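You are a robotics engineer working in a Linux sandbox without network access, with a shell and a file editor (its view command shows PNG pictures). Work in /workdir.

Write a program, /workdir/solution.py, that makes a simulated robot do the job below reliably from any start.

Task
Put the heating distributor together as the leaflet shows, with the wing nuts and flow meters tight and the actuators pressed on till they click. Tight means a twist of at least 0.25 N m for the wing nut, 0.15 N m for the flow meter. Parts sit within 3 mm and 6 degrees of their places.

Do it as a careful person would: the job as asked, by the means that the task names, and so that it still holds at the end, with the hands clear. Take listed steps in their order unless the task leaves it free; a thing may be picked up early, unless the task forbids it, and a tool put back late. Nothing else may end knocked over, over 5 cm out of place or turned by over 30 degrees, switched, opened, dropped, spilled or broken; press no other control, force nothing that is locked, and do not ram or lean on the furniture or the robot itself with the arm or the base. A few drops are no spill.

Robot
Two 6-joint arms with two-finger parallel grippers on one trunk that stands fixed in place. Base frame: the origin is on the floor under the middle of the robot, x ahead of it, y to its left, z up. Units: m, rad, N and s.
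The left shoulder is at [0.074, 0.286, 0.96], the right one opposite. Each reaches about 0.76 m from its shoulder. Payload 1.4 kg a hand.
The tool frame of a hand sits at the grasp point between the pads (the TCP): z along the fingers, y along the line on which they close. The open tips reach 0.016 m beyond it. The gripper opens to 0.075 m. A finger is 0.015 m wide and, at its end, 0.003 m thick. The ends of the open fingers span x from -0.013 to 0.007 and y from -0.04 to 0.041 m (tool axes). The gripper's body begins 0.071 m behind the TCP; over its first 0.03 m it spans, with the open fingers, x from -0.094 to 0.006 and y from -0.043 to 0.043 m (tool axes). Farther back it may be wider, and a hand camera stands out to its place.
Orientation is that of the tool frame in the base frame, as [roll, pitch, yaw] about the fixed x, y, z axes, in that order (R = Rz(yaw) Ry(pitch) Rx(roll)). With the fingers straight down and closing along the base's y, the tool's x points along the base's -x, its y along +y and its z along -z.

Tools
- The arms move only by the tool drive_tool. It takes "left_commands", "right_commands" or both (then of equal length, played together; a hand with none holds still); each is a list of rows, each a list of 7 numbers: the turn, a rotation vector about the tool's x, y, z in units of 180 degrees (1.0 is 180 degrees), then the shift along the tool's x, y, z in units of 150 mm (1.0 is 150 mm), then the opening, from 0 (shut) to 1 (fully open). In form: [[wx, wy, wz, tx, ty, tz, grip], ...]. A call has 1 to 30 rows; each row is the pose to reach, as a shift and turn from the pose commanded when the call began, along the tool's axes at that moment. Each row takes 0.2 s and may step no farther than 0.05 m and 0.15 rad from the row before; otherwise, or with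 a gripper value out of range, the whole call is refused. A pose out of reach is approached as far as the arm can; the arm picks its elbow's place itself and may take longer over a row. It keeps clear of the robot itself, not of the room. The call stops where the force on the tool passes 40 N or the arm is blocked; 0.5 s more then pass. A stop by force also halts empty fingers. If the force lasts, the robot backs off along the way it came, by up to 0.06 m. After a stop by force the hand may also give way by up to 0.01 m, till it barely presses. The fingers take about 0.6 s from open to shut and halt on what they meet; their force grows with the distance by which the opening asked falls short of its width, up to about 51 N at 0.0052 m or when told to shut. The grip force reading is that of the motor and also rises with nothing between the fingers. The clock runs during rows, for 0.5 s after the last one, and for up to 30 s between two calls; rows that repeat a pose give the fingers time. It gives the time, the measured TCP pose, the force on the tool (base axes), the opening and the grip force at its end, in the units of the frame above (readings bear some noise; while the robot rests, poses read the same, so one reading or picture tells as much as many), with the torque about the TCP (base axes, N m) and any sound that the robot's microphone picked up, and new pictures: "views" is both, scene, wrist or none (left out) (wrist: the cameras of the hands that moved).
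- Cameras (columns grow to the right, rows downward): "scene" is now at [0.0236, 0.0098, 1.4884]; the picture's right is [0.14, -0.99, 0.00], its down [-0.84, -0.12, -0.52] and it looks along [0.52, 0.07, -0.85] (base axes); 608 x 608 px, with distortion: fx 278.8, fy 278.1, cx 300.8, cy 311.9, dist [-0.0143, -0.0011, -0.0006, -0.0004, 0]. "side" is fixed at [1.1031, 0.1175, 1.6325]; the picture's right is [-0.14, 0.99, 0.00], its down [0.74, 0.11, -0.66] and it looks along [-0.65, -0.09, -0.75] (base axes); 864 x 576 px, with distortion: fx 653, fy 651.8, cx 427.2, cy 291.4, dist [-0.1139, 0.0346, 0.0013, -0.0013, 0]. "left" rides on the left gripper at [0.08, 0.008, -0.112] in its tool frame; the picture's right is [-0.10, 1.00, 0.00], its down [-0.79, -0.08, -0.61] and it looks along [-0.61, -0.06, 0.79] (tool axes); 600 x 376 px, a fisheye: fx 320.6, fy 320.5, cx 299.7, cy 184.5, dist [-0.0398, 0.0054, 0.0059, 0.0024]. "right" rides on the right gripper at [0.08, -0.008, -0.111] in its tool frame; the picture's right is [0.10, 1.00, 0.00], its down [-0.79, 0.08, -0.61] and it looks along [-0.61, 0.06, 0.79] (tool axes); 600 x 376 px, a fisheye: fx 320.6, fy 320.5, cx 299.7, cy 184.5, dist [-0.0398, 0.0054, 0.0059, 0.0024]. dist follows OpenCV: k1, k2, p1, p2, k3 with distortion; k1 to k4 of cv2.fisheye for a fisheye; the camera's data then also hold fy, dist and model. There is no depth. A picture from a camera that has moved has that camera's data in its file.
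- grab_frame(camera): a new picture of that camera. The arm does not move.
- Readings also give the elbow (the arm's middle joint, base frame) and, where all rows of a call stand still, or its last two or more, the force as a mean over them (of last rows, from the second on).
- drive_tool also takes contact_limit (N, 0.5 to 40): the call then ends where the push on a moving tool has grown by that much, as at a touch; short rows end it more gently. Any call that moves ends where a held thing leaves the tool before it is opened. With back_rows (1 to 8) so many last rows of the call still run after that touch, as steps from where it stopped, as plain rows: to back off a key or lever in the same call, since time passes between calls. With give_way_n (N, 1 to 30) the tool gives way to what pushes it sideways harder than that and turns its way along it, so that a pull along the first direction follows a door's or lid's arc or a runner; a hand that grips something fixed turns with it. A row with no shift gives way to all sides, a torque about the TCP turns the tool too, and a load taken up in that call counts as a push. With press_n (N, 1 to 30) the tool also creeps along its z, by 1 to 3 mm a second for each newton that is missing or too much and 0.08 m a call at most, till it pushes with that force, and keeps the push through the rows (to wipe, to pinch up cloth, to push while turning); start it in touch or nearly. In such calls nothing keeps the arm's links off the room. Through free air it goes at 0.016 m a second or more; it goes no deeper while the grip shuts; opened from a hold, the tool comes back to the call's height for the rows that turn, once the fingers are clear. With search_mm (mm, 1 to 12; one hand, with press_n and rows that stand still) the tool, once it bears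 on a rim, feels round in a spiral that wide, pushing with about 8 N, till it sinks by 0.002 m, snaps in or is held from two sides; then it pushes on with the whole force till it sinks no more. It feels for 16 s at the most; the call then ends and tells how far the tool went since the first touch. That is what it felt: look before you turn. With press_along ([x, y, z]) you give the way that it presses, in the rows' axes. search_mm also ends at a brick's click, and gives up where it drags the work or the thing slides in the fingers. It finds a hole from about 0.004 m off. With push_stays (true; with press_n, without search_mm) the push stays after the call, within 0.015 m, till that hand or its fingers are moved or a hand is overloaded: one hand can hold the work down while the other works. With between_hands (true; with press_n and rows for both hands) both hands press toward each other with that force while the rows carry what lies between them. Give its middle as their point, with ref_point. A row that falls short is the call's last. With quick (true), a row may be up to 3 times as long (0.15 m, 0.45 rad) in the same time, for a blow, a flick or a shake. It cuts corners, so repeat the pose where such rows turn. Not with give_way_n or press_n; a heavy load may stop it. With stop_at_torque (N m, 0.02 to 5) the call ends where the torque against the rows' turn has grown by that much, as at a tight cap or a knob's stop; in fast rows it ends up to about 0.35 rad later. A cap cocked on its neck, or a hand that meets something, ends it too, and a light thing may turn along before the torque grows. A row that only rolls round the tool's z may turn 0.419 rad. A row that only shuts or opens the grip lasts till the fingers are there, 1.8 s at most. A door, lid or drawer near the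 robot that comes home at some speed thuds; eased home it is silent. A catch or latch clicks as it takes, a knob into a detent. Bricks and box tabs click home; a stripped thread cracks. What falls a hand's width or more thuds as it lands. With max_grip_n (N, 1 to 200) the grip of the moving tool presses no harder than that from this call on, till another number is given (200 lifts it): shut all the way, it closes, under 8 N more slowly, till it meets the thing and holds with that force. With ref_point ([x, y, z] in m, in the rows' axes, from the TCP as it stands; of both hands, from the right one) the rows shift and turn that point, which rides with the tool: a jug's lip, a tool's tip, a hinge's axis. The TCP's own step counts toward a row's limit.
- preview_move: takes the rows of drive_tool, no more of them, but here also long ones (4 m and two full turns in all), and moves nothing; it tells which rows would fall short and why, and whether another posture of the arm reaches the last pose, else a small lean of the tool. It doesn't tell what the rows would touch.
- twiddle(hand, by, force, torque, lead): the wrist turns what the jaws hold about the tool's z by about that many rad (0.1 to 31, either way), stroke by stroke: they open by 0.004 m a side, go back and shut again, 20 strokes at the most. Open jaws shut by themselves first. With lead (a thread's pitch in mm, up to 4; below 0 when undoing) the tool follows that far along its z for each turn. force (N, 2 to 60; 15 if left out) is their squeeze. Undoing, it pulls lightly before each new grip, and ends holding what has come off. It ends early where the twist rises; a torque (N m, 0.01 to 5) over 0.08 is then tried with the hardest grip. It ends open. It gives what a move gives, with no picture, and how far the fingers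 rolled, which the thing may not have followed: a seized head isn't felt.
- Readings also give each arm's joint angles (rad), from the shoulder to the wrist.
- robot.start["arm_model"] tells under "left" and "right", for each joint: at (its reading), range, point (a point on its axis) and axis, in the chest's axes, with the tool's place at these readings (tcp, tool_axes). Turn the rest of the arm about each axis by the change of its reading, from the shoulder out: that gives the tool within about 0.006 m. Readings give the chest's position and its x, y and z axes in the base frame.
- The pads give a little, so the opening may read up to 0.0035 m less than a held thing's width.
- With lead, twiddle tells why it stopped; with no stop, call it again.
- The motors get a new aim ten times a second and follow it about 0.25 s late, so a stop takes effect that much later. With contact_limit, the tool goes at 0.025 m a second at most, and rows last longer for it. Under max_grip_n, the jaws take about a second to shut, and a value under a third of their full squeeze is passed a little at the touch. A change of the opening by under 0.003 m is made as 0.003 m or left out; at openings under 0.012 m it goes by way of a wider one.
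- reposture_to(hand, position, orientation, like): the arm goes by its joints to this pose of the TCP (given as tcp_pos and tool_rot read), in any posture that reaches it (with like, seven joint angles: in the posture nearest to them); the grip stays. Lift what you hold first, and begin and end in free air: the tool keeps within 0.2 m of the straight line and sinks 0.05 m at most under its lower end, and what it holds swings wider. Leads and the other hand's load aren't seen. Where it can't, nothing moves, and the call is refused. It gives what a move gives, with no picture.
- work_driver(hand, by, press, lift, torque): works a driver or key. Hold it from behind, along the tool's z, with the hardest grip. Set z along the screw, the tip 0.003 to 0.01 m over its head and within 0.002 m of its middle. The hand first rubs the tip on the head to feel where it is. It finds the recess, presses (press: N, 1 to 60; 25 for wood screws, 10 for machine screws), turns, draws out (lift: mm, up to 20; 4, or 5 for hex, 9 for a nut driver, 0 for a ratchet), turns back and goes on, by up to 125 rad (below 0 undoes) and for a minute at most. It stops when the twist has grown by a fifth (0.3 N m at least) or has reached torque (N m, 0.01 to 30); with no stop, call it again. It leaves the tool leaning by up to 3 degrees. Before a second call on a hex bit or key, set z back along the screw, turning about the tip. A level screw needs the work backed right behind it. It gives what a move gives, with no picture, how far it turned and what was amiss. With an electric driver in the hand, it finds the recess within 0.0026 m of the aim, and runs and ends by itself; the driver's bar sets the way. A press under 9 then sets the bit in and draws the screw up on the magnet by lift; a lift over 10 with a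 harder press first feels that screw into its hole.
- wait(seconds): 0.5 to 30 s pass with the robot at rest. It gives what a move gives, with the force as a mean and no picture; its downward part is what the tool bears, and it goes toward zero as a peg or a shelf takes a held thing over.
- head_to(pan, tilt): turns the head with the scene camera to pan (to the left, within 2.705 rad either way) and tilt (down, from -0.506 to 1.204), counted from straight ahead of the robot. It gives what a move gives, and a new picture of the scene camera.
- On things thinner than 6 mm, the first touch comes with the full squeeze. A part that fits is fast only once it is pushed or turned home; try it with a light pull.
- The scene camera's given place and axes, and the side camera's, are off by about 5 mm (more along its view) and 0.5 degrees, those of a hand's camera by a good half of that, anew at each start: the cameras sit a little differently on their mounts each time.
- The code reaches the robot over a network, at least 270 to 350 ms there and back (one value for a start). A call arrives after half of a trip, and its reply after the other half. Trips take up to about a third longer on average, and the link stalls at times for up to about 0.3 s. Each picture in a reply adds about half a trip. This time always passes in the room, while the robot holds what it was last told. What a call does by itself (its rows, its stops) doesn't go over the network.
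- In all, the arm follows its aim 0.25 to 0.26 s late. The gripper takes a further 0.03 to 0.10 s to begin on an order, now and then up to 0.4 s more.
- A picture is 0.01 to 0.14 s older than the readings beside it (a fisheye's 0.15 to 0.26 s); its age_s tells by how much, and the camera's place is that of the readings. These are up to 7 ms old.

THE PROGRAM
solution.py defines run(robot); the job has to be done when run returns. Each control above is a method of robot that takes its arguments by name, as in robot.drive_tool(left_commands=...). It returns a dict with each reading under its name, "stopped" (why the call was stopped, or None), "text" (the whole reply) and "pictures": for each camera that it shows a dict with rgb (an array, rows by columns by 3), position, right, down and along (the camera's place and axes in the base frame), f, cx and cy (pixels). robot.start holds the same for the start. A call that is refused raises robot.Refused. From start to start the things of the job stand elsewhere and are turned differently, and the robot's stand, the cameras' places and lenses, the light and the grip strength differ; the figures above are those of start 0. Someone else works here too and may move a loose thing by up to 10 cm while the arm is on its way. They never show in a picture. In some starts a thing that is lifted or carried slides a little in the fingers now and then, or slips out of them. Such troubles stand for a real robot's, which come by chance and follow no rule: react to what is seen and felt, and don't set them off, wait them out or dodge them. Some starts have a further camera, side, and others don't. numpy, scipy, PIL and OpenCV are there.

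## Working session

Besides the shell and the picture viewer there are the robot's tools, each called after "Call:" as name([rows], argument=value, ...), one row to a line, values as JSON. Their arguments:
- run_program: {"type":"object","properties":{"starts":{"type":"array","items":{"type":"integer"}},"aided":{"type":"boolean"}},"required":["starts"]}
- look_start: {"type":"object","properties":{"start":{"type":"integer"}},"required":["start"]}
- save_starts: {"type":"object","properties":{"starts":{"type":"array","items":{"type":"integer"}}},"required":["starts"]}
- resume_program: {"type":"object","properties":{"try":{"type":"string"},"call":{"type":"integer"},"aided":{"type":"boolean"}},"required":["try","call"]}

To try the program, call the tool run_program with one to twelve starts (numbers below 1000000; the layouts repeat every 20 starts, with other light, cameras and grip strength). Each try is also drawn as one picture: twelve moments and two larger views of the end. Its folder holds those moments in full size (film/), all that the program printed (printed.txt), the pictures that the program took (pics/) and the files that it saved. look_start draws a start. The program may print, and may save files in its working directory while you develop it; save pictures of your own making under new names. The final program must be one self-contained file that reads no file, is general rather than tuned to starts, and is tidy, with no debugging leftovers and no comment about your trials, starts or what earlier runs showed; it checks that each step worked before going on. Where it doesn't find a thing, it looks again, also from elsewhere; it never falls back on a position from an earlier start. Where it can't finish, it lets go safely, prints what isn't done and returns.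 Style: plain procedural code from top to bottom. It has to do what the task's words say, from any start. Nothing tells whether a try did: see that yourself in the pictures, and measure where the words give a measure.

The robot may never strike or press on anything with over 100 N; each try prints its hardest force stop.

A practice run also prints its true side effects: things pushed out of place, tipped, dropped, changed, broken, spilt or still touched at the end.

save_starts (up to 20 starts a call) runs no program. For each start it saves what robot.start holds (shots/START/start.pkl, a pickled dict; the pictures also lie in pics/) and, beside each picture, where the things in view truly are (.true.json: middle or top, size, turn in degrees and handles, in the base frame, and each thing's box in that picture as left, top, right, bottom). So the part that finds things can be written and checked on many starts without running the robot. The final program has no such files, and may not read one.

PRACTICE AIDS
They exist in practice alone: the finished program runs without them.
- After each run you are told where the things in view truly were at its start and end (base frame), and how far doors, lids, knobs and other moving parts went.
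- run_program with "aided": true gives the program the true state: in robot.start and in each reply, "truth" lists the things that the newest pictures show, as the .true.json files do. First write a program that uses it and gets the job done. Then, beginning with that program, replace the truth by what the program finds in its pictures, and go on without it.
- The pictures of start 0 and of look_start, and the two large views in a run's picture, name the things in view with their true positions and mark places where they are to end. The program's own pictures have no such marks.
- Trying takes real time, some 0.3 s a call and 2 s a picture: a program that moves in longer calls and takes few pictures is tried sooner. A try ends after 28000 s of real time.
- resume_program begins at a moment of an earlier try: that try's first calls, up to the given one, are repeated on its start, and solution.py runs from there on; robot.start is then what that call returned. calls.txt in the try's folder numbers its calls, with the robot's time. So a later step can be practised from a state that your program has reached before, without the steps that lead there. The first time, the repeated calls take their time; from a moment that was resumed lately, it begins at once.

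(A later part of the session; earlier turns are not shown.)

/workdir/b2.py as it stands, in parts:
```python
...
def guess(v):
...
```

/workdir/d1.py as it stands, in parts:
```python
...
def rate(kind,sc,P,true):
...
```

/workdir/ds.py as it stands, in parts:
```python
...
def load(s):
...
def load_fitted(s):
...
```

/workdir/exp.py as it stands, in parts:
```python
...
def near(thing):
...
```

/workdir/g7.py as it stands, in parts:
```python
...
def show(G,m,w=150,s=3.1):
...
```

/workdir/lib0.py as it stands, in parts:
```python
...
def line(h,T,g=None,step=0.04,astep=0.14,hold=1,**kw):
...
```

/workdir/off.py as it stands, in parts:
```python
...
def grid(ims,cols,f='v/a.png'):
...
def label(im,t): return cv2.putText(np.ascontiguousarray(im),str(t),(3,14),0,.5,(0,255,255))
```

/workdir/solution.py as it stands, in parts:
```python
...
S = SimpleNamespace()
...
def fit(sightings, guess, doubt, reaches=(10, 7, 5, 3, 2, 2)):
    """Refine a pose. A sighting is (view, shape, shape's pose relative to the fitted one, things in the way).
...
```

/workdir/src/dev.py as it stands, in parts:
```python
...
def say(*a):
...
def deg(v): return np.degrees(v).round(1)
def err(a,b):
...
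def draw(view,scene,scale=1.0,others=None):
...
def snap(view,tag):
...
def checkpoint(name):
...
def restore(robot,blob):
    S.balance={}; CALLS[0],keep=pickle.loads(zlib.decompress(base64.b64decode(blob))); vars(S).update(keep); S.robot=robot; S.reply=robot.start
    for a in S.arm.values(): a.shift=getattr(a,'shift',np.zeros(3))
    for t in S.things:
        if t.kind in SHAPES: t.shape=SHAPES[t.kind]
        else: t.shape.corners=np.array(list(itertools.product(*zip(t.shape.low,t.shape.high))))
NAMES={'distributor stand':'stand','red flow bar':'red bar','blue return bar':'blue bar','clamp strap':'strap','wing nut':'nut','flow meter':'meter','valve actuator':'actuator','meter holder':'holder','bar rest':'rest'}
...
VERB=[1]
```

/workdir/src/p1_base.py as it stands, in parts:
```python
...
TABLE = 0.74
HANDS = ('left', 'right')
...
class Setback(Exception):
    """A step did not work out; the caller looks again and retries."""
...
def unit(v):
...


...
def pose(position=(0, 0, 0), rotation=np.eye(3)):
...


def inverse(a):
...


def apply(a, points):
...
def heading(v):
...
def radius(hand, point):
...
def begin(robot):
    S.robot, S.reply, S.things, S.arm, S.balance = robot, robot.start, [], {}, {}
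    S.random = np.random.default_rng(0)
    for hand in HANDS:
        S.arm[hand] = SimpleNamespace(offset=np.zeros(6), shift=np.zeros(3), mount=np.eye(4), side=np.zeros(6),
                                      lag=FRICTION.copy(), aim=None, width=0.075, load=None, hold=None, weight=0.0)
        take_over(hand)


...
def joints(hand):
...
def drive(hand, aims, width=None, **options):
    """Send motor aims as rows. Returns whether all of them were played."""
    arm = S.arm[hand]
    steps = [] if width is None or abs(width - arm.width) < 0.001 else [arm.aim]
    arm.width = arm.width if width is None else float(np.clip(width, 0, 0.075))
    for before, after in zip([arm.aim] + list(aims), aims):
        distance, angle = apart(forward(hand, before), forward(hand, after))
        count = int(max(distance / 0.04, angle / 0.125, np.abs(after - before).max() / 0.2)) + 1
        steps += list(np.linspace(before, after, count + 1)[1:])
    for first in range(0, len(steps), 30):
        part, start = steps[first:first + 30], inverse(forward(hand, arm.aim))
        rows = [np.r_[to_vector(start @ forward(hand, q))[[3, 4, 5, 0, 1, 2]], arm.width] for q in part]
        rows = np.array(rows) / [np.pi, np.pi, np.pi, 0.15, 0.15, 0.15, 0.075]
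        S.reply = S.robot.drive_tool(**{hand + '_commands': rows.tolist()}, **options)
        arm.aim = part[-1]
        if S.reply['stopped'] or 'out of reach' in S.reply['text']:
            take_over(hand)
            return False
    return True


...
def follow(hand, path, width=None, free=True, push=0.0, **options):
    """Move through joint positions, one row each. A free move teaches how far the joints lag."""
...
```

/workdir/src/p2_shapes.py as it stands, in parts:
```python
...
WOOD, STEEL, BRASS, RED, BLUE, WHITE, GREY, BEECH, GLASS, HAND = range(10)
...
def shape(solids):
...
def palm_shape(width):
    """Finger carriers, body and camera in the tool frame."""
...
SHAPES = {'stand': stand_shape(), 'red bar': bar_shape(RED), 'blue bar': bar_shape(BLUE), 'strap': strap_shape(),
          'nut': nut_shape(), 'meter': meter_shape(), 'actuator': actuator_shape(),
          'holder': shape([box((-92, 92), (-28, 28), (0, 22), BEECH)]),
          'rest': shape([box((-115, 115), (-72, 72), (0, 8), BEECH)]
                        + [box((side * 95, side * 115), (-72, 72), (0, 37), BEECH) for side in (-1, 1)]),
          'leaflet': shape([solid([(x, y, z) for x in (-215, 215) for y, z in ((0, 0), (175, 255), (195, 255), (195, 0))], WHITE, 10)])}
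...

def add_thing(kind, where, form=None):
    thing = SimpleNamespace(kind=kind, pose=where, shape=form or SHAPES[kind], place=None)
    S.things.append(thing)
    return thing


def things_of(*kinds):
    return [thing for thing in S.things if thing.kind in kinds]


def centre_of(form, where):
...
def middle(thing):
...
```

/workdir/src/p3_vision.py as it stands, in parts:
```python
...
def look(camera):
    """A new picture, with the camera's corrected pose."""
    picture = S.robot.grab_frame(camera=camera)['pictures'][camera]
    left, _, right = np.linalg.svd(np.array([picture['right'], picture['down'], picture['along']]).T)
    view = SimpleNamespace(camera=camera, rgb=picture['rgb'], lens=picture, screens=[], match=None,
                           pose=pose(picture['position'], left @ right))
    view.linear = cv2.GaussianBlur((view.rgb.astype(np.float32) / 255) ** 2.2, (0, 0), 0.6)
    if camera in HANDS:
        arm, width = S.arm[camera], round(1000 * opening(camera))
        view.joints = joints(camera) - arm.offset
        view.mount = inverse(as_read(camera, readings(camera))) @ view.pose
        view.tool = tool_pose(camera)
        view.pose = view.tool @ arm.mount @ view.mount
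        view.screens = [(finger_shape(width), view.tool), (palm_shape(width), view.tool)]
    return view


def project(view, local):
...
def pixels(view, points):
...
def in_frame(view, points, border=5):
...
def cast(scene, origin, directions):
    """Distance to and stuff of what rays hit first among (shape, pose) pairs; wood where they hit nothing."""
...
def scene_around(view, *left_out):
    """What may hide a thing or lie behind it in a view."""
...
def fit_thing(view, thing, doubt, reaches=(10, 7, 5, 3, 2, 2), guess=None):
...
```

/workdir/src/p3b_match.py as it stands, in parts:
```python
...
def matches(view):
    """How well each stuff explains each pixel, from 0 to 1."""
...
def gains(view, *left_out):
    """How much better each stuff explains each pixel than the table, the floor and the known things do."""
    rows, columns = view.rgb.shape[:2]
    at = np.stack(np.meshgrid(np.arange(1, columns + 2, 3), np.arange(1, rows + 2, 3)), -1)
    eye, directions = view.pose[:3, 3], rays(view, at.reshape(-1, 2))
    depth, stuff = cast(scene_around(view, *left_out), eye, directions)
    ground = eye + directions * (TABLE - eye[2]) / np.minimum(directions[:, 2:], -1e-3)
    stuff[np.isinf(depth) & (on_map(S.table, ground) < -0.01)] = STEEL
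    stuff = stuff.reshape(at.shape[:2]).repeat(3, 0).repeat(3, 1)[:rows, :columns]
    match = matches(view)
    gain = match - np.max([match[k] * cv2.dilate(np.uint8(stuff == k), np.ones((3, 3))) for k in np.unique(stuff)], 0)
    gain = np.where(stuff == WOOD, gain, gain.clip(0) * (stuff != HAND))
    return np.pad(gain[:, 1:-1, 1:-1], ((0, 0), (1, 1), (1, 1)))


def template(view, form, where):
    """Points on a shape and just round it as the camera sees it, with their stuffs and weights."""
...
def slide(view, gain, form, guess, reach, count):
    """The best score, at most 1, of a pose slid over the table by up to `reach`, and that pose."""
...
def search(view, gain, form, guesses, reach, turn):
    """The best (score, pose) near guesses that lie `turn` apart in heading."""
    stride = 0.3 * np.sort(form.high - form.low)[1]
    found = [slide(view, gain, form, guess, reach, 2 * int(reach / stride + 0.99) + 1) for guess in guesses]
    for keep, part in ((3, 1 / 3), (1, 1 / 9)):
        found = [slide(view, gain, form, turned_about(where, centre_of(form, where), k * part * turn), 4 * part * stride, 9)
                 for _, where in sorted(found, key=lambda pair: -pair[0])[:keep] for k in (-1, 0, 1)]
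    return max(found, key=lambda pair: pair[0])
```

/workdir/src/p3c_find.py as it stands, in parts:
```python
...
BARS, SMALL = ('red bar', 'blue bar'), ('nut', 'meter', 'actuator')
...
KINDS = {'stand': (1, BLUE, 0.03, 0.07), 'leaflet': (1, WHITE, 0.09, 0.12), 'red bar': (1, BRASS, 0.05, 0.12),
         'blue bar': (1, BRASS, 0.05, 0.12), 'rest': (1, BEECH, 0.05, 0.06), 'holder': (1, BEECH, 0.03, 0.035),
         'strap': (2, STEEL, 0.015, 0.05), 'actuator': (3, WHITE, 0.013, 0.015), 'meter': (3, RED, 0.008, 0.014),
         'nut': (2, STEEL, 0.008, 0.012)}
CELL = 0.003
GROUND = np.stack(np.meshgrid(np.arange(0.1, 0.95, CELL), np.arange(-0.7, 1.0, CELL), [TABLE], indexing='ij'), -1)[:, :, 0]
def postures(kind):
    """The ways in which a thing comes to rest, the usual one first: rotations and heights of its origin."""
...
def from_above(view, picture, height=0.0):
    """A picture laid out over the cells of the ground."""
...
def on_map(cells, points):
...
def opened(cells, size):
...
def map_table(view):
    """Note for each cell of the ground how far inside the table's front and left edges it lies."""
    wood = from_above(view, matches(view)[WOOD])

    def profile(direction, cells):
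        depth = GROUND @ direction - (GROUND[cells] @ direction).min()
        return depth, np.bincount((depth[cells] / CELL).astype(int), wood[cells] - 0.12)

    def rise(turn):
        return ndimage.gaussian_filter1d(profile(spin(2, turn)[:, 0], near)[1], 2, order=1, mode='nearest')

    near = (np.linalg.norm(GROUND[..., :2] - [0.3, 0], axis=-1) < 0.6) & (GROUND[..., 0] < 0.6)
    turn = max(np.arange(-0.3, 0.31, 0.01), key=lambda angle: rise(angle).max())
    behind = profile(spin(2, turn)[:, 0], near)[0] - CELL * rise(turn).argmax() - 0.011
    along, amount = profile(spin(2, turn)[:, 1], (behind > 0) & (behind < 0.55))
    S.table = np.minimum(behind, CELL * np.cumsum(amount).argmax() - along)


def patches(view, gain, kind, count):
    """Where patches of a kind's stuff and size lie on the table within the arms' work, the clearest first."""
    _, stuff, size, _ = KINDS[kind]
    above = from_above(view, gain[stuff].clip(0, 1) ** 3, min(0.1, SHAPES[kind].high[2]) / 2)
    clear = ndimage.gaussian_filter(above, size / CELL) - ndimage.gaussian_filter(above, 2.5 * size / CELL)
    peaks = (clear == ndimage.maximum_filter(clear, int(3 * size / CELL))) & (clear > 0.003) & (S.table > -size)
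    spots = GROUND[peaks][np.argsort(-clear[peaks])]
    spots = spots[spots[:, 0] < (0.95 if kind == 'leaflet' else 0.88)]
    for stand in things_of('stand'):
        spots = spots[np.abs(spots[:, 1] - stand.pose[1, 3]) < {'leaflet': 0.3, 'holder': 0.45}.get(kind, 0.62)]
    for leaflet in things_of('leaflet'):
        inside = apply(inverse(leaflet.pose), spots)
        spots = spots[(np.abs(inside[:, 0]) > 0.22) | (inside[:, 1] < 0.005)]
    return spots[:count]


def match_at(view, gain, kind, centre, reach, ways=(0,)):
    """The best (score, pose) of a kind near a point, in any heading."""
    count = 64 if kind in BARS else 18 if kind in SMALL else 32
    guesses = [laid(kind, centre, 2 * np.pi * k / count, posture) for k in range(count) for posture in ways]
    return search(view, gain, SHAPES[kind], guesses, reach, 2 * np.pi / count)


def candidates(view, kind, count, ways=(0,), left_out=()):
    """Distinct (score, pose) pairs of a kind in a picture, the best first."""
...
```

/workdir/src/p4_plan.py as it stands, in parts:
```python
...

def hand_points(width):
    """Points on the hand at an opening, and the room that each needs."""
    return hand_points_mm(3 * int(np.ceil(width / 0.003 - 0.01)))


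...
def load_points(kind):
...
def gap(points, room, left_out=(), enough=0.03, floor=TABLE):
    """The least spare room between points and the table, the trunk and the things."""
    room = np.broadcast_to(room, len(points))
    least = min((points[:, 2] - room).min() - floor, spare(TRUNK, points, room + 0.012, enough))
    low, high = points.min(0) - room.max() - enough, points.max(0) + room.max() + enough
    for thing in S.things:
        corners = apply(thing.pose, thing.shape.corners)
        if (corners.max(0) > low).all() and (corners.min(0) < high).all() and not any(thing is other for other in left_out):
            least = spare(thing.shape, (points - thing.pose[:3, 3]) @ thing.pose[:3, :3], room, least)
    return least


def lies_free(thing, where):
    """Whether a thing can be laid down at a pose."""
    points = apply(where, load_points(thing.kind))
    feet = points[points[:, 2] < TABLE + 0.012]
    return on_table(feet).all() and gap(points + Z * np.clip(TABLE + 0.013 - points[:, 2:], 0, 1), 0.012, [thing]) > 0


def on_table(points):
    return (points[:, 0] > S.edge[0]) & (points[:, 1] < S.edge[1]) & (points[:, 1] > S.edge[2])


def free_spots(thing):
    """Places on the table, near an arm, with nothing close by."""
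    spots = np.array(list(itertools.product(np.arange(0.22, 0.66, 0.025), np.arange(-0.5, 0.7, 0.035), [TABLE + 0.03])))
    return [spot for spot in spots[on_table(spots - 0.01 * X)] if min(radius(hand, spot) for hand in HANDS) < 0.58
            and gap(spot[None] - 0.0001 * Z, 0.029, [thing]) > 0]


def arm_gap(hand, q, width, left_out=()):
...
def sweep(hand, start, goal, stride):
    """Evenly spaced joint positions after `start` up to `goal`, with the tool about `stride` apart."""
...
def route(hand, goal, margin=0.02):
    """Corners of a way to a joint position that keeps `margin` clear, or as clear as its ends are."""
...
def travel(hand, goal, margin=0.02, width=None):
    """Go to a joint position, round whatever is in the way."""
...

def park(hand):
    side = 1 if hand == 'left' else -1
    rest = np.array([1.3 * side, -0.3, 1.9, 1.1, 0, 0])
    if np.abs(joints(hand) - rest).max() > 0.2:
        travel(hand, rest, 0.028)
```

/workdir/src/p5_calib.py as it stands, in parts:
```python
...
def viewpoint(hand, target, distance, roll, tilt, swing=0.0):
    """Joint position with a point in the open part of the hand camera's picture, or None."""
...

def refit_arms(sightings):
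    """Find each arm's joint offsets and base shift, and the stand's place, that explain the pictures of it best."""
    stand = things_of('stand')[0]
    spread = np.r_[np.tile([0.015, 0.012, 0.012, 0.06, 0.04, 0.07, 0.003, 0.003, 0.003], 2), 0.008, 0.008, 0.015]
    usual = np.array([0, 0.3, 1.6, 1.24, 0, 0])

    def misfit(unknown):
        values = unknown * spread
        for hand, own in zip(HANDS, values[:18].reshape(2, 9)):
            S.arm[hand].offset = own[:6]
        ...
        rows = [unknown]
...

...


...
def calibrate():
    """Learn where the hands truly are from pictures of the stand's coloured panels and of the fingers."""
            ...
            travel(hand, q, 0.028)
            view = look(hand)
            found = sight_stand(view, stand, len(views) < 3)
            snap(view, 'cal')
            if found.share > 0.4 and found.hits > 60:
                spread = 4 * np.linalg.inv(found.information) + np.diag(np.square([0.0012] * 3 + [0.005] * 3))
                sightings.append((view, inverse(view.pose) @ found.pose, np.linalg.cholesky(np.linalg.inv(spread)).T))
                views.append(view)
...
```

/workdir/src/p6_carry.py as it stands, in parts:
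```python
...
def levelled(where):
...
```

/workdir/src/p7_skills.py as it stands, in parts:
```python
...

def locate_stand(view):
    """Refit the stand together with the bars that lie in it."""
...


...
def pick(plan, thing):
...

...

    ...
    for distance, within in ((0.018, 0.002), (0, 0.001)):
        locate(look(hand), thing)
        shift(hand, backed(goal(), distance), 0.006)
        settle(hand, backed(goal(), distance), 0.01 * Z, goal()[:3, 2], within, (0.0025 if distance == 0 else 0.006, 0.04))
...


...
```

View /workdir/v/a.png

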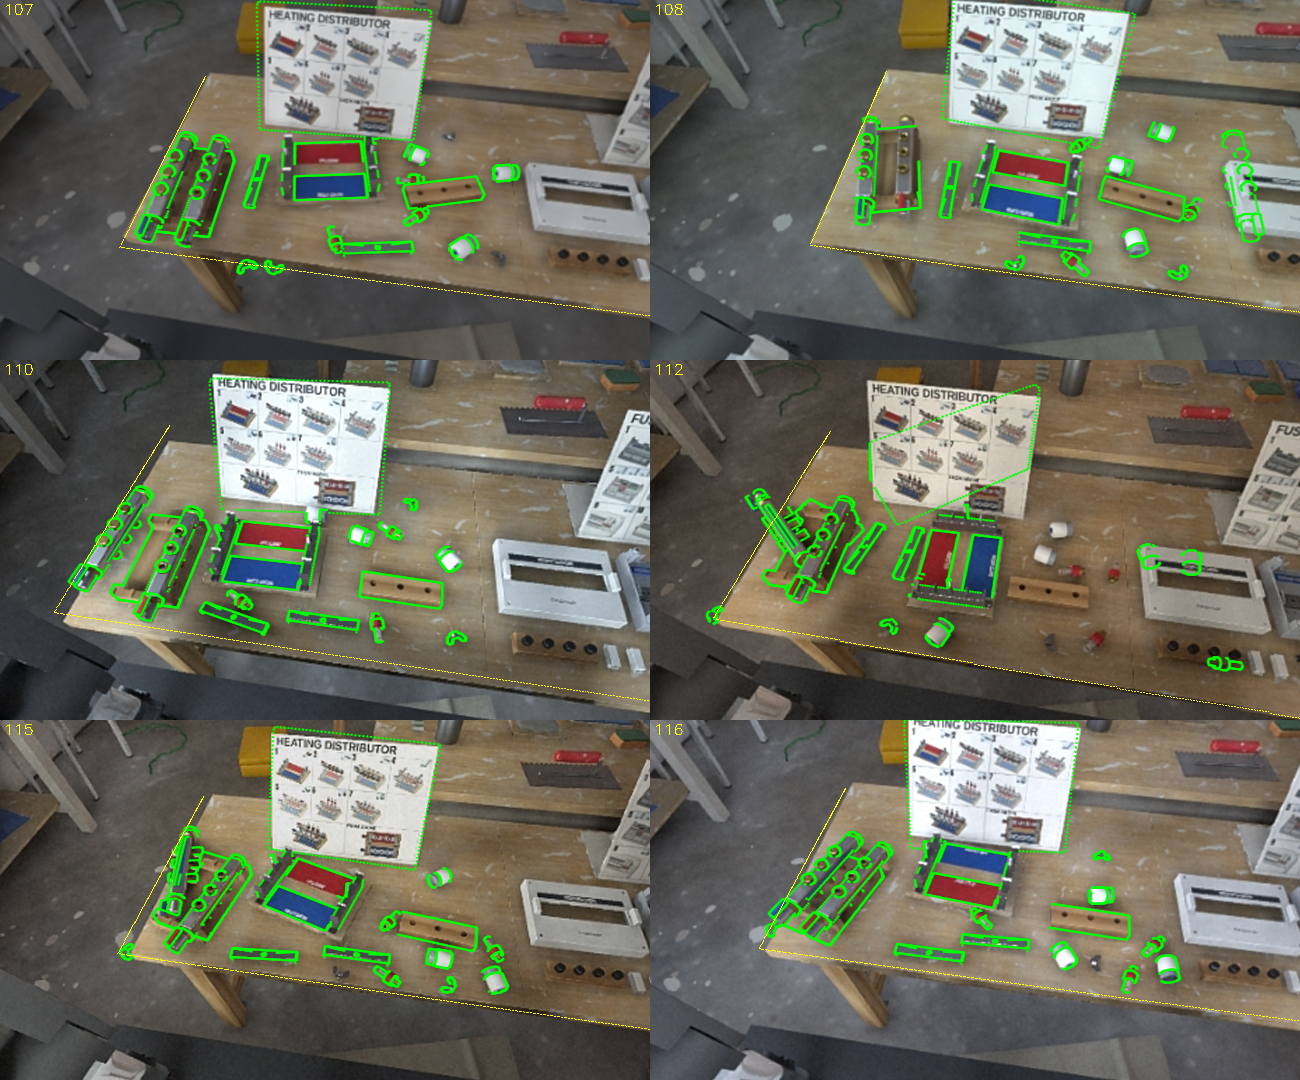

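```bash
cd /workdir; python3 - <<'EOF'
p='/workdir/src/p3c_find.py'; s=open(p).read()
s=s.replace("""    S.table = np.minimum(behind, CELL * np.cumsum(amount).argmax() - along)
""","""    fall = ndimage.gaussian_filter1d(amount, 2, order=1) * (np.abs(np.arange(len(amount)) - np.cumsum(amount).argmax()) < 18)
    S.table = np.minimum(behind, CELL * fall.argmin() - along)
""")
s=s.replace("(S.table > -size)","(S.table > (-0.05 if kind in BARS else 0.003))")
s=s.replace("""    return spots[:count]
""","""    return list(spots[:count]) + [middle(bar) for bar in things_of(*BARS) if kind in BARS and bar.place is None]
""")
s=s.replace("""    return search(view, gain, SHAPES[kind], guesses, reach, 2 * np.pi / count)
""","""    guesses = [guess for guess in guesses if kind != 'leaflet' or guess[0, 1] > 0.85]
    return search(view, gain, SHAPES[kind], guesses, reach, 2 * np.pi / count)
""")
s+='''

def survey(view):
    """Take stock of the table from the head's picture."""
    map_table(view)
    for kind in ('stand', 'leaflet'):
        thing = add_thing(kind, candidates(view, kind, 3)[0][1])
        thing.pose = fit_thing(view, thing, (0.01, 0.01, 1e-4, 1e-4, 1e-4, 0.06), (6, 4, 3, 2, 2)).pose
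    for _ in BARS:
        found = [(*pair, kind) for kind in BARS if not things_of(kind) for pair in candidates(view, kind, 3, range(3))]
        _, where, kind = max(found, key=lambda entry: entry[0])
        add_thing(kind, where)
    beneath = [levelled(bar.pose) @ pose((0, y, 0)) for bar in things_of(*BARS) for y in (-0.044, 0.044)]
    add_thing('rest', search(view, gains(view), SHAPES['rest'], beneath, 0.01, 0.1)[1])
    for kind in ('holder', 'strap', 'actuator', 'meter', 'nut'):
        for score, where in candidates(view, kind, KINDS[kind][0] + 5)[:KINDS[kind][0]]:
            add_thing(kind, where).score = score
'''
open(p,'w').write(s)
EOF
cat > d2.py <<'EOF'
from d1 import *
OUT={}; ims=[]
for s in STARTS:
    V=load_fitted(s); true=S.things; S.things=[]; v=V[2]; survey(v)
    d=things_of('stand')[0].pose@inverse([t for t in true if t.kind=='stand'][0].pose); v.pose=inverse(d)@v.pose; S.things=[]; survey(v)
    print(s,*[t.kind[:3]+' '+rate(t.kind,getattr(t,'score',0),t.pose,true).replace('0.00:','') for t in S.things],sep='|')
    OUT[s]=S.table,[(t.kind,t.pose) for t in S.things]
    im=draw(v,[(t.shape,t.pose) for t in S.things],1.4); 
    for u in pixels(v,GROUND[(S.table>0)&(S.table<.003)])*1.4: cv2.circle(im,tuple(u.astype(int)),0,(0,255,255))
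    ims.append(label(im[230:590,90:740],s))
pickle.dump(OUT,open('d2.pkl','wb')); grid(ims[3:9],2)
EOF
python3 d2.py
cat > d3.py <<'EOF'
from d1 import *
H=pickle.load(open('d2.pkl','rb')); R=[]
for s in STARTS[int(sys.argv[1])::2]:
    V=load_fitted(s); S.table=H[s][0]; S.things=[t for t in S.things if t.kind!='rest']
    for k,P in H[s][1]:
        if k in('leaflet','holder','rest'): add_thing(k,P)
    for i,v in enumerate(V):
        if v.camera=='scene' or v.tag=='cal' and i%4: continue
        for kind in SMALL+('strap',):
            own=things_of(kind); t0=time.time()
            for sc,P in candidates(v,kind,4,left_out=own):
                c=centre_of(SHAPES[kind],P); doubt=np.r_[np.abs(P[:3,:3].T)@[.003,.003,.0015]/1.2,np.abs(P[:3,:3].T)@[.02,.02,.08]]
                f=fit([(v,SHAPES[kind],np.eye(4),scene_around(v,*own))],P,doubt,(5,3,2,2))
                tc=[np.array(t['centre']) for t in v.truth if NAMES.get(t['name'])==kind]+[middle(t) for t in own]
                R.append((s,i,kind,min(np.linalg.norm((t-c)[:2]) for t in tc),np.linalg.norm(c-v.pose[:3,3]),sc,f.share,f.hits,f.pose))
pickle.dump(R,open('d3_%s.pkl'%sys.argv[1],'wb'))
EOF
export OMP_NUM_THREADS=1 OPENBLAS_NUM_THREADS=1; time (python3 d3.py 0 & python3 d3.py 1; wait)
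cat > t.py <<'EOF'
import pickle,numpy as np,cv2
R=pickle.load(open('d3_0.pkl','rb'))+pickle.load(open('d3_1.pkl','rb')); ims=[]
for k in('nut','meter','actuator','strap'):
    im=np.full((400,400,3),255,np.uint8)
    for g in range(0,400,40): cv2.line(im,(g,0),(g,400),(220,220,220)); cv2.line(im,(0,g),(400,g),(220,220,220))
    for r in R:
        if r[2]==k and r[4]<.45: cv2.circle(im,(int(r[5]*400),int(400-r[6]*399)),2 if r[7]<25 else 3,(0,160,0) if r[3]<.012 else (0,0,255),1 if r[7]<25 else -1)
    ims.append(cv2.putText(im,k,(5,15),0,.6,0))
cv2.imwrite('v/b.png',np.hstack(ims))
EOF
python3 t.py
```

```text
100|sta 0/-0|lea 0.00|blu 9/-0|red 10/-2|res 2/-2|hol 0.62|str 0.80:4/-1|str 0.78:1/0|act 0.76:5/1|act 0.73:10/-13|act 0.71:1/3|met 0.70:2/-4|met 0.69:2/1|met 0.65:1/-1|nut 0.64:1/-12|nut 0.57:1/13
102|sta 0/0|lea 0.00|blu 4/-1|red 3/-0|res 2/-4|hol 0.56|str 0.86:2/0|str 0.78:2/0|act 0.80:5/-0|act 0.73:3/-0|act 0.64:1/18|met 0.66:6/2|met 0.58:4/-2|met 0.56:4/3|nut 0.61:4/7|nut 0.48:1/1
104|sta 0/-0|lea 0.00|red 8/-0|blu 13/1|res 3/-2|hol 0.58|str 0.86:2/1|str 0.74:4/-0|act 0.77:2/-7|act 0.71:7/-0|act 0.68:4/-1|met 0.67:2/-2|met 0.57:5/8|met 0.56:7/-0|nut 0.63:5/6|nut 0.60:4/7
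107|sta 0/-0|lea 0.00|red 10/1|blu 14/1|res 10/-1|hol 0.57|str 0.71:7/0|str 0.69:11/1|act 0.71:7/1|act 0.68:7/-2|act 0.63:0/7|met 0.67:4/2|met 0.57:7/-2|met 0.44:6/5|nut 0.57:15/-4|nut 0.47:14/5
108|sta 0/0|lea 0.00|blu 5/-0|red (0.00)|res 6/0|hol 0.61|str 0.73:6/0|str 0.68:2/1|act 0.80:8/-4|act 0.72:2/-4|act 0.65:7/16|met 0.66:9/-6|met 0.64:5/-4|met 0.57:4/-3|nut 0.61:12/5|nut 0.57:6/5
110|sta 0/-0|lea 0.00|blu 8/-0|red 4/0|res 2/-1|hol 0.52|str 0.72:3/-0|str 0.65:6/1|act 0.61:8/13|act 0.61:1/18|act 0.52:5/-4|met 0.54:2/1|met 0.52:5/-4|met 0.46:0/-1|nut 0.58:4/-3|nut 0.44:1/-9
112|sta 0/0|lea 0.00|red 1/1|blu 14/0|res 4/-1|hol 0.53|str 0.70:2/-0|str 0.68:6/-2|act 0.74:2/6|act 0.68:5/-6|act 0.62:2/-7|met 0.61:5/-0|met 0.58:3/7|met 0.56:1/2|nut 0.63:2/2|nut 0.47:4/-2
115|sta 0/0|lea 0.00|red 4/-0|blu 17/5|res 12/2|hol 0.54|str 0.77:2/1|str 0.73:2/-0|act 0.78:3/-6|act 0.76:3/4|act 0.75:4/1|met 0.64:5/2|met 0.56:6/6|met 0.51:3/2|nut 0.50:4/8|nut 0.49:5/7
116|sta 0/0|lea 0.00|red 7/0|blu 6/0|res 17/0|hol 0.48|str 0.75:1/0|str 0.61:4/1|act 0.73:7/86|act 0.68:5/-6|act 0.54:3/-6|met 0.61:7/-89|met 0.56:2/-1|met 0.54:4/3|nut 0.49:2/-7|nut 0.44:2/-3
119|sta 0/0|lea 0.00|blu 6/-3|red 4/0|res 3/2|hol 0.61|str 0.81:3/-1|str 0.78:6/1|act 0.80:6/0|act 0.78:4/-0|act 0.70:8/-3|met 0.65:2/-3|met 0.61:4/-2|met 0.59:9/-2|nut 0.59:6/4|nut 0.58:6/1
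real	1m45.520s
user	3m26.762s
sys	0m0.596s
```

View /workdir/v/b.png

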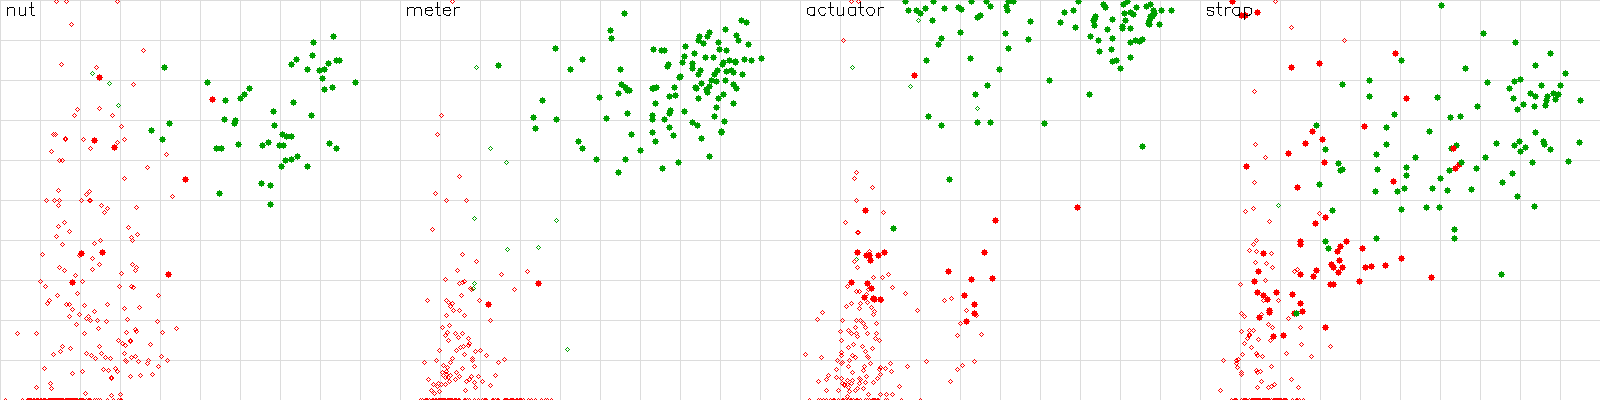

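```bash
cd /workdir; cat > t.py <<'EOF'
from d1 import *
V=load_fitted(108); true=S.things; S.things=[]; v=V[2]; survey(v); S.things=S.things[:3]
t=[t for t in true if t.kind=='red bar'][0]; g=gains(v); print(slide(v,g,t.shape,t.pose,.015,11)[0],middle(t))
for p in patches(v,g,'red bar',3): sc,P=match_at(v,g,'red bar',p,.12,range(3)); print(p,sc,P[:3,3])
sc,P=slide(v,g,t.shape,t.pose,.015,11); pts,st,w=template(v,t.shape,P); u=np.rint(pixels(v,pts)).astype(int)
for k in np.unique(st):
    for m in(w>0,w<0): print(k,(m&(st==k)).sum(),w[m&(st==k)].sum().round(2),g[k,u[m&(st==k),1],u[m&(st==k),0]].mean().round(2))
EOF
python3 t.py
```

```text
0.33204947097384363 [0.5694 0.2865 0.7855]
[0.304 0.23  0.74 ] 0.17561496968825477 [0.2986 0.2695 0.787 ]
[ 0.541 -0.382  0.74 ] 0.20589379512046774 [ 0.6504 -0.5056  0.787 ]
[ 0.703 -0.127  0.74 ] 0.17489226154902723 [ 0.7527 -0.0301  0.787 ]
[0.5435 0.362  0.7834] 0.31791069227564833 [0.5825 0.2812 0.787 ]
1 137 0.27 0.13
1 41 -0.08 -0.95
2 67 0.19 -0.19
2 104 -0.2 -0.76
3 44 0.15 0.19
3 67 -0.13 -0.57
```

```bash
cd /workdir; cat > t.py <<'EOF'
from d1 import *
V=load_fitted(108); true=S.things; H=pickle.load(open('d2.pkl','rb'))[108]
print([(k,centre_of(SHAPES[k],P),deg(heading(P[:3,0]))) for k,P in H[1] if k in BARS],[(middle(t),deg(heading(t.pose[:3,0]))) for t in true if t.kind in BARS])
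EOF
python3 t.py
```

```text
[('blue bar', array([0.55  , 0.368 , 0.7834]), np.float64(14.4)), ('red bar', array([0.55  , 0.368 , 0.7834]), np.float64(13.1))] [(array([0.5694, 0.2865, 0.7855]), np.float64(14.2)), (array([0.5491, 0.3729, 0.7854]), np.float64(13.9))]
```

```bash
cd /workdir; python3 - <<'EOF'
p='/workdir/src/p3b_match.py'; s=open(p).read()
a=s.index("    gain = match - np.max"); b=s.index("    return np.pad")
s=s[:a]+'''    explained = np.max([match[k] * cv2.dilate(np.uint8(stuff == k), np.ones((3, 3))) for k in np.unique(stuff)], 0)
    gain = np.where(stuff == WOOD, match - explained, np.maximum(match - 1.4 * explained, -0.4) * (stuff != HAND))
'''+s[b:]
s=s.replace("((3, 1 / 3), (1, 1 / 9))","((4, 1 / 3), (1, 1 / 9))")
open(p,'w').write(s)
EOF
export OMP_NUM_THREADS=1 OPENBLAS_NUM_THREADS=1; python3 d2.py | cut -c1-230
```

```text
100|sta 0/-0|lea 0.00|blu 9/-0|red 10/-2|res 2/-1|hol 0.62|str 0.80:4/-1|str 0.78:1/0|act 0.76:5/1|act 0.73:10/-13|act 0.71:1/3|met 0.70:2/-4|met 0.69:2/1|met 0.65:1/-1|nut 0.64:1/-12|nut 0.57:1/13
102|sta 0/0|lea 0.00|blu 4/-1|red 3/-0|res 2/-4|hol 0.56|str 0.86:2/0|str 0.78:2/0|act 0.80:5/-0|act 0.73:3/-0|act 0.64:1/18|met 0.66:6/2|met 0.60:4/0|met 0.59:4/-2|nut 0.61:4/7|nut 0.46:2/8
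104|sta 0/-0|lea 0.00|red 8/-0|blu 13/1|res 3/-2|hol 0.58|str 0.86:2/1|str 0.74:4/-0|act 0.77:2/-7|act 0.71:7/-0|act 0.68:4/-1|met 0.67:2/-2|met 0.59:5/8|met 0.56:8/2|nut 0.63:5/6|nut 0.60:4/7
107|sta 0/-0|lea 0.00|red 10/1|blu 14/1|res 9/-1|hol 0.57|str 0.71:7/0|str 0.69:11/1|act 0.71:7/1|act 0.68:7/-2|act 0.63:0/7|met 0.68:4/2|met 0.58:7/-7|met 0.45:8/-8|nut 0.57:15/-4|nut 0.47:14/5
108|sta 0/0|lea 0.00|blu 5/-0|red 5/0|res 1/-0|hol 0.61|str 0.73:6/0|str 0.68:2/1|act 0.80:8/-4|act 0.72:2/-4|act 0.67:8/-6|met 0.67:9/-6|met 0.64:5/-4|met 0.58:4/-3|nut 0.61:12/5|nut 0.57:6/5
110|sta 0/-0|lea 0.00|blu 8/-0|red 4/0|res 2/-1|hol 0.52|str 0.72:3/-0|str 0.65:6/1|act 0.61:8/13|act 0.61:1/18|act 0.55:5/-4|met 0.54:2/1|met 0.52:5/-4|met 0.46:0/-1|nut 0.58:4/-3|nut 0.44:1/-9
112|sta 0/0|lea 0.00|red 1/1|blu 14/0|res 4/-1|hol 0.53|str 0.70:2/-0|str 0.68:6/-2|act 0.74:2/6|act 0.68:5/-6|act 0.62:2/-7|met 0.61:5/-0|met 0.58:3/7|met 0.56:1/2|nut 0.63:2/2|nut 0.47:4/-2
115|sta 0/0|lea 0.00|red 4/-0|blu 17/5|res 5/1|hol 0.54|str 0.77:2/1|str 0.73:2/-0|act 0.78:3/-6|act 0.76:3/4|act 0.75:4/1|met 0.64:5/2|met 0.56:6/6|met 0.51:3/2|nut 0.50:4/8|nut 0.49:5/7
116|sta 0/0|lea 0.00|blu 6/3|red 10/-2|res 9/-2|hol 0.48|str 0.75:1/0|str 0.61:4/1|act 0.73:7/86|act 0.68:5/-6|act 0.54:3/-6|met 0.61:7/-89|met 0.56:2/-1|met 0.54:4/3|nut 0.49:2/-7|nut 0.44:2/-3
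119|sta 0/0|lea 0.00|blu 6/-3|red 4/0|res 3/2|hol 0.61|str 0.81:3/-1|str 0.78:6/1|act 0.80:6/0|act 0.78:4/-0|act 0.70:8/-3|met 0.65:2/-3|met 0.61:4/-2|met 0.59:9/-2|nut 0.59:6/4|nut 0.58:6/1
```

```bash
cd /workdir; python3 - <<'EOF'
p='/workdir/src/p3c_find.py'; s=open(p).read()
s=s.replace("""            add_thing(kind, where).score = score
""","""            add_thing(kind, where)
""").replace("for score, where in candidates(view, kind, KINDS","for _, where in candidates(view, kind, KINDS")
s+='''

def map_clutter(view):
    """Note for each cell of the ground how far it is from anything big that is no part of this job."""
    foreign = from_above(view, np.float32((gains(view).max(0) > 0.5) & (matches(view)[WOOD] < 0.25))) > 0.5
    foreign = opened(~opened(~foreign, 0.015) & (S.table > 0), 0.033)
    S.clutter = CELL * ndimage.distance_transform_edt(~foreign)


def in_sight(view, thing):
    """The share of a thing that a picture would show."""
    points = apply(thing.pose, load_points(thing.kind))[::3]
    sight = points - view.pose[:3, 3]
    hidden = cast(scene_around(view, thing), view.pose[:3, 3], unit(sight))[0] < np.linalg.norm(sight, axis=1) - 0.008
    return np.mean(in_frame(view, points) & ~hidden)


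def confirm(view, gain, thing, guess):
    """Fit a thing that rests at about a guessed pose, and rate the fit; 1 or more is convincing."""
    up = np.abs(guess[2, :3])
    loose = 3 if thing.kind in BARS else 1
    doubt = np.r_[0.004 + (0.0015 * loose - 0.004) * up, 0.015 * loose + 0.08 * up]
    found = fit_thing(view, thing, doubt, (8, 5, 3, 2, 2), guess)
    found.score = slide(view, gain, thing.shape, found.pose, 0, 1)[0]
    found.rating = min(found.share / 0.4, found.hits / 22, found.score / 0.3, (found.share + found.score) / 0.95)
    return found


def locate(view, thing, reach=0.03):
    """Refit a loose thing in a hand's picture. Returns whether it lies there, or close by."""
    gain = gains(view, thing)
    found = confirm(view, gain, thing, thing.pose)
    ways = range(len(postures(thing.kind)))
    if found.rating < 1.3:
        guesses = [match_at(view, gain, thing.kind, middle(thing), reach, [way])[1] for way in ways]
        found = max([found] + [confirm(view, gain, thing, guess) for guess in guesses], key=lambda f: f.share + f.score)
    say('locate', thing.kind, '%.2f %.2f %d' % (found.share, found.score, found.hits), err(thing.pose, found.pose))
    if found.rating >= 1:
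        thing.pose, thing.seen = found.pose, np.linalg.norm(found.pose[:3, 3] - view.pose[:3, 3])
    return found.rating >= 1


def observe(view, *left_out):
    """Refit the loose things that a hand's picture shows better than earlier ones did."""
    for thing in things_of('holder', 'strap', *BARS, *SMALL):
        distance = np.linalg.norm(middle(thing) - view.pose[:3, 3])
        if thing.place is None and not any(thing is other for other in left_out + (S.arm[view.camera].load,)):
            if distance < min(0.4, thing.seen - 0.03) and in_sight(view, thing) > 0.8:
                locate(view, thing)
'''
open(p,'w').write(s)
p='/workdir/src/p2_shapes.py'; s=open(p).read()
s=s.replace("def add_thing(kind, where, form=None):\n    thing = SimpleNamespace(kind=kind, pose=where, shape=form or SHAPES[kind], place=None)","def add_thing(kind, where):\n    thing = SimpleNamespace(kind=kind, pose=where, shape=SHAPES[kind], place=None, seen=1.0)")
open(p,'w').write(s)
p='/workdir/src/p3_vision.py'; s=open(p).read()
s=s.replace("""for thing in S.things
                           if thing.kind in SHAPES and not any""","""for thing in S.things if not any""")
s=s.replace("""palm_shape(width), view.tool)]
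    return view""","""palm_shape(width), view.tool)]
    else:
        view.pose = S.head @ view.pose
    return view""")
open(p,'w').write(s)
p='/workdir/src/p1_base.py'; s=open(p).read()
s=s.replace("    S.random = np.random.default_rng(0)\n","    S.random, S.head = np.random.default_rng(0), np.eye(4)\n")
open(p,'w').write(s)
p='/workdir/src/p4_plan.py'; s=open(p).read()
s=s.replace("""    low, high = points.min(0) - room.max()""","""    least = min(least, (np.maximum(on_map(S.clutter, points), points[:, 2] - TABLE - 0.04) - room).min())
    low, high = points.min(0) - room.max()""")
a=s.index("def on_table"); b=s.index("def free_spots")
s=s[:a]+s[b:]
s=s.replace("return on_table(feet).all() and","return on_map(S.table, feet).min() > 0.005 and")
s=s.replace("spots[on_table(spots - 0.01 * X)]","spots[on_map(S.table, spots) > 0.02]")
s=s.replace('''def park(hand):
    side = 1 if hand == 'left' else -1
    rest = np.array([1.3 * side, -0.3, 1.9, 1.1, 0, 0])
    if np.abs(joints(hand) - rest).max() > 0.2:
        travel(hand, rest, 0.028)
''','''def park(hand):
    if np.abs(joints(hand) - PARKED[hand]).max() > 0.2:
        travel(hand, PARKED[hand], 0.028)
''')
s=s.replace("def hand_points(width):","PARKED = {hand: np.array([yaw, -0.3, 1.9, 1.1, 0, 0]) for hand, yaw in zip(HANDS, (1.3, -1.3))}\n\n\ndef hand_points(width):",1)
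s=s.replace('''    arm = S.arm[hand]
    corners = route(hand, goal, margin)''','''    arm = S.arm[hand]
    if goal is not PARKED[hand]:
        park(HANDS[hand == 'left'])
    corners = route(hand, goal, margin)''')
open(p,'w').write(s)
p='/workdir/src/p5_calib.py'; s=open(p).read()
s=s.rstrip()+'''


def inspect(thing):
    """Look at a loose thing from close by, from two sides if need be. Returns whether it is there."""
    target, looks = middle(thing), 0
    hand = min(HANDS, key=lambda name: radius(name, target))
    for roll in (0, 1.5, -1.5):
        spots = (viewpoint(hand, target, distance + 0.06 * (thing.kind in BARS), roll, tilt)
                 for distance in (0.22, 0.28, 0.36) for tilt in (0, 0.2, 0.4, 0.6, 0.8))
        q = next((q for q in spots if q is not None and arm_gap(hand, q, 0.075) > 0.025), None)
        if q is not None and looks < 2:
            travel(hand, q, 0.028, 0.075)
            view, looks = look(hand), looks + 1
            there = locate(view, thing)
            observe(view, thing)
            snap(view, 'inspect')
            if there:
                return True
    return False


def get_bearings():
    """Find everything from the head, calibrate the arms on the stand, then look closely at each part."""
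    for hand in HANDS:
        follow(hand, sweep(hand, joints(hand), PARKED[hand], 0.035))
    S.reply = S.robot.head_to(pan=0.2, tilt=1.0)
    view = look('scene')
    survey(view)
    map_clutter(view)
    snap(view, 'head')
    calibrate()
    stand = things_of('stand')[0]
    S.head = stand.pose @ inverse(S.stand_seen)
    view.pose = S.head @ view.pose
    for thing in S.things:
        thing.pose = thing.pose if thing is stand else S.head @ thing.pose
    map_table(view)
    map_clutter(view)
    for thing in sorted(things_of('strap', *BARS, *SMALL), key=lambda thing: middle(thing)[1]):
        if thing.seen > 0.33:
            inspect(thing)


'''
s=s.replace("        refit_arms(sightings)\n        park(hand)\n","        refit_arms(sightings)\n")
open(p,'w').write(s)
p='/workdir/src/p7_skills.py'; s=open(p).read()
s=s[s.index("def locate_stand"):]
s=s.replace("        locate(look(hand), thing)\n        shift","        view = look(hand)\n        there = locate(view, thing)\n        snap(view, 'locate')\n        if not there:\n            raise Setback('the %s is not where it was' % thing.kind)\n        shift")
open(p,'w').write(s)
p='/workdir/src/dev.py'; s=open(p).read()
s=s.replace("""        if t.kind in SHAPES: t.shape=SHAPES[t.kind]
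        else: t.shape.corners=np.array(list(itertools.product(*zip(t.shape.low,t.shape.high))))""","        t.shape=SHAPES[t.kind]")
open(p,'w').write(s)
EOF
cat > e3.py <<'EOF'
def report():
    for t in S.things: say('   ',t.kind,middle(t),round(t.seen,2),near(t))
def main():
    VERB[0]=0; get_bearings(); report(); checkpoint('cal')
EOF
cat > t.py <<'EOF'
from ds import *
H=pickle.load(open('d2.pkl','rb')); ims=[]
for s in STARTS[:9]:
    V=load(s)[0]; v=V[2]; S.things=[]; survey(v); map_clutter(v)
    im=np.stack([from_above(v,v.rgb[:,:,k].copy()) for k in(2,1,0)],-1).astype(np.uint8); im[(S.table>0)&(S.table<.004)]=(0,255,0); im[(S.clutter>0)&(S.clutter<.004)]=(0,0,255)
    ims.append(label(im[::-1,::-1][:,60:560],s))
grid(ims,3)
EOF
python3 t.py; cat e2.py e3.py > exp.py; python3 build.py exp.py
```

```text
(no output)
```

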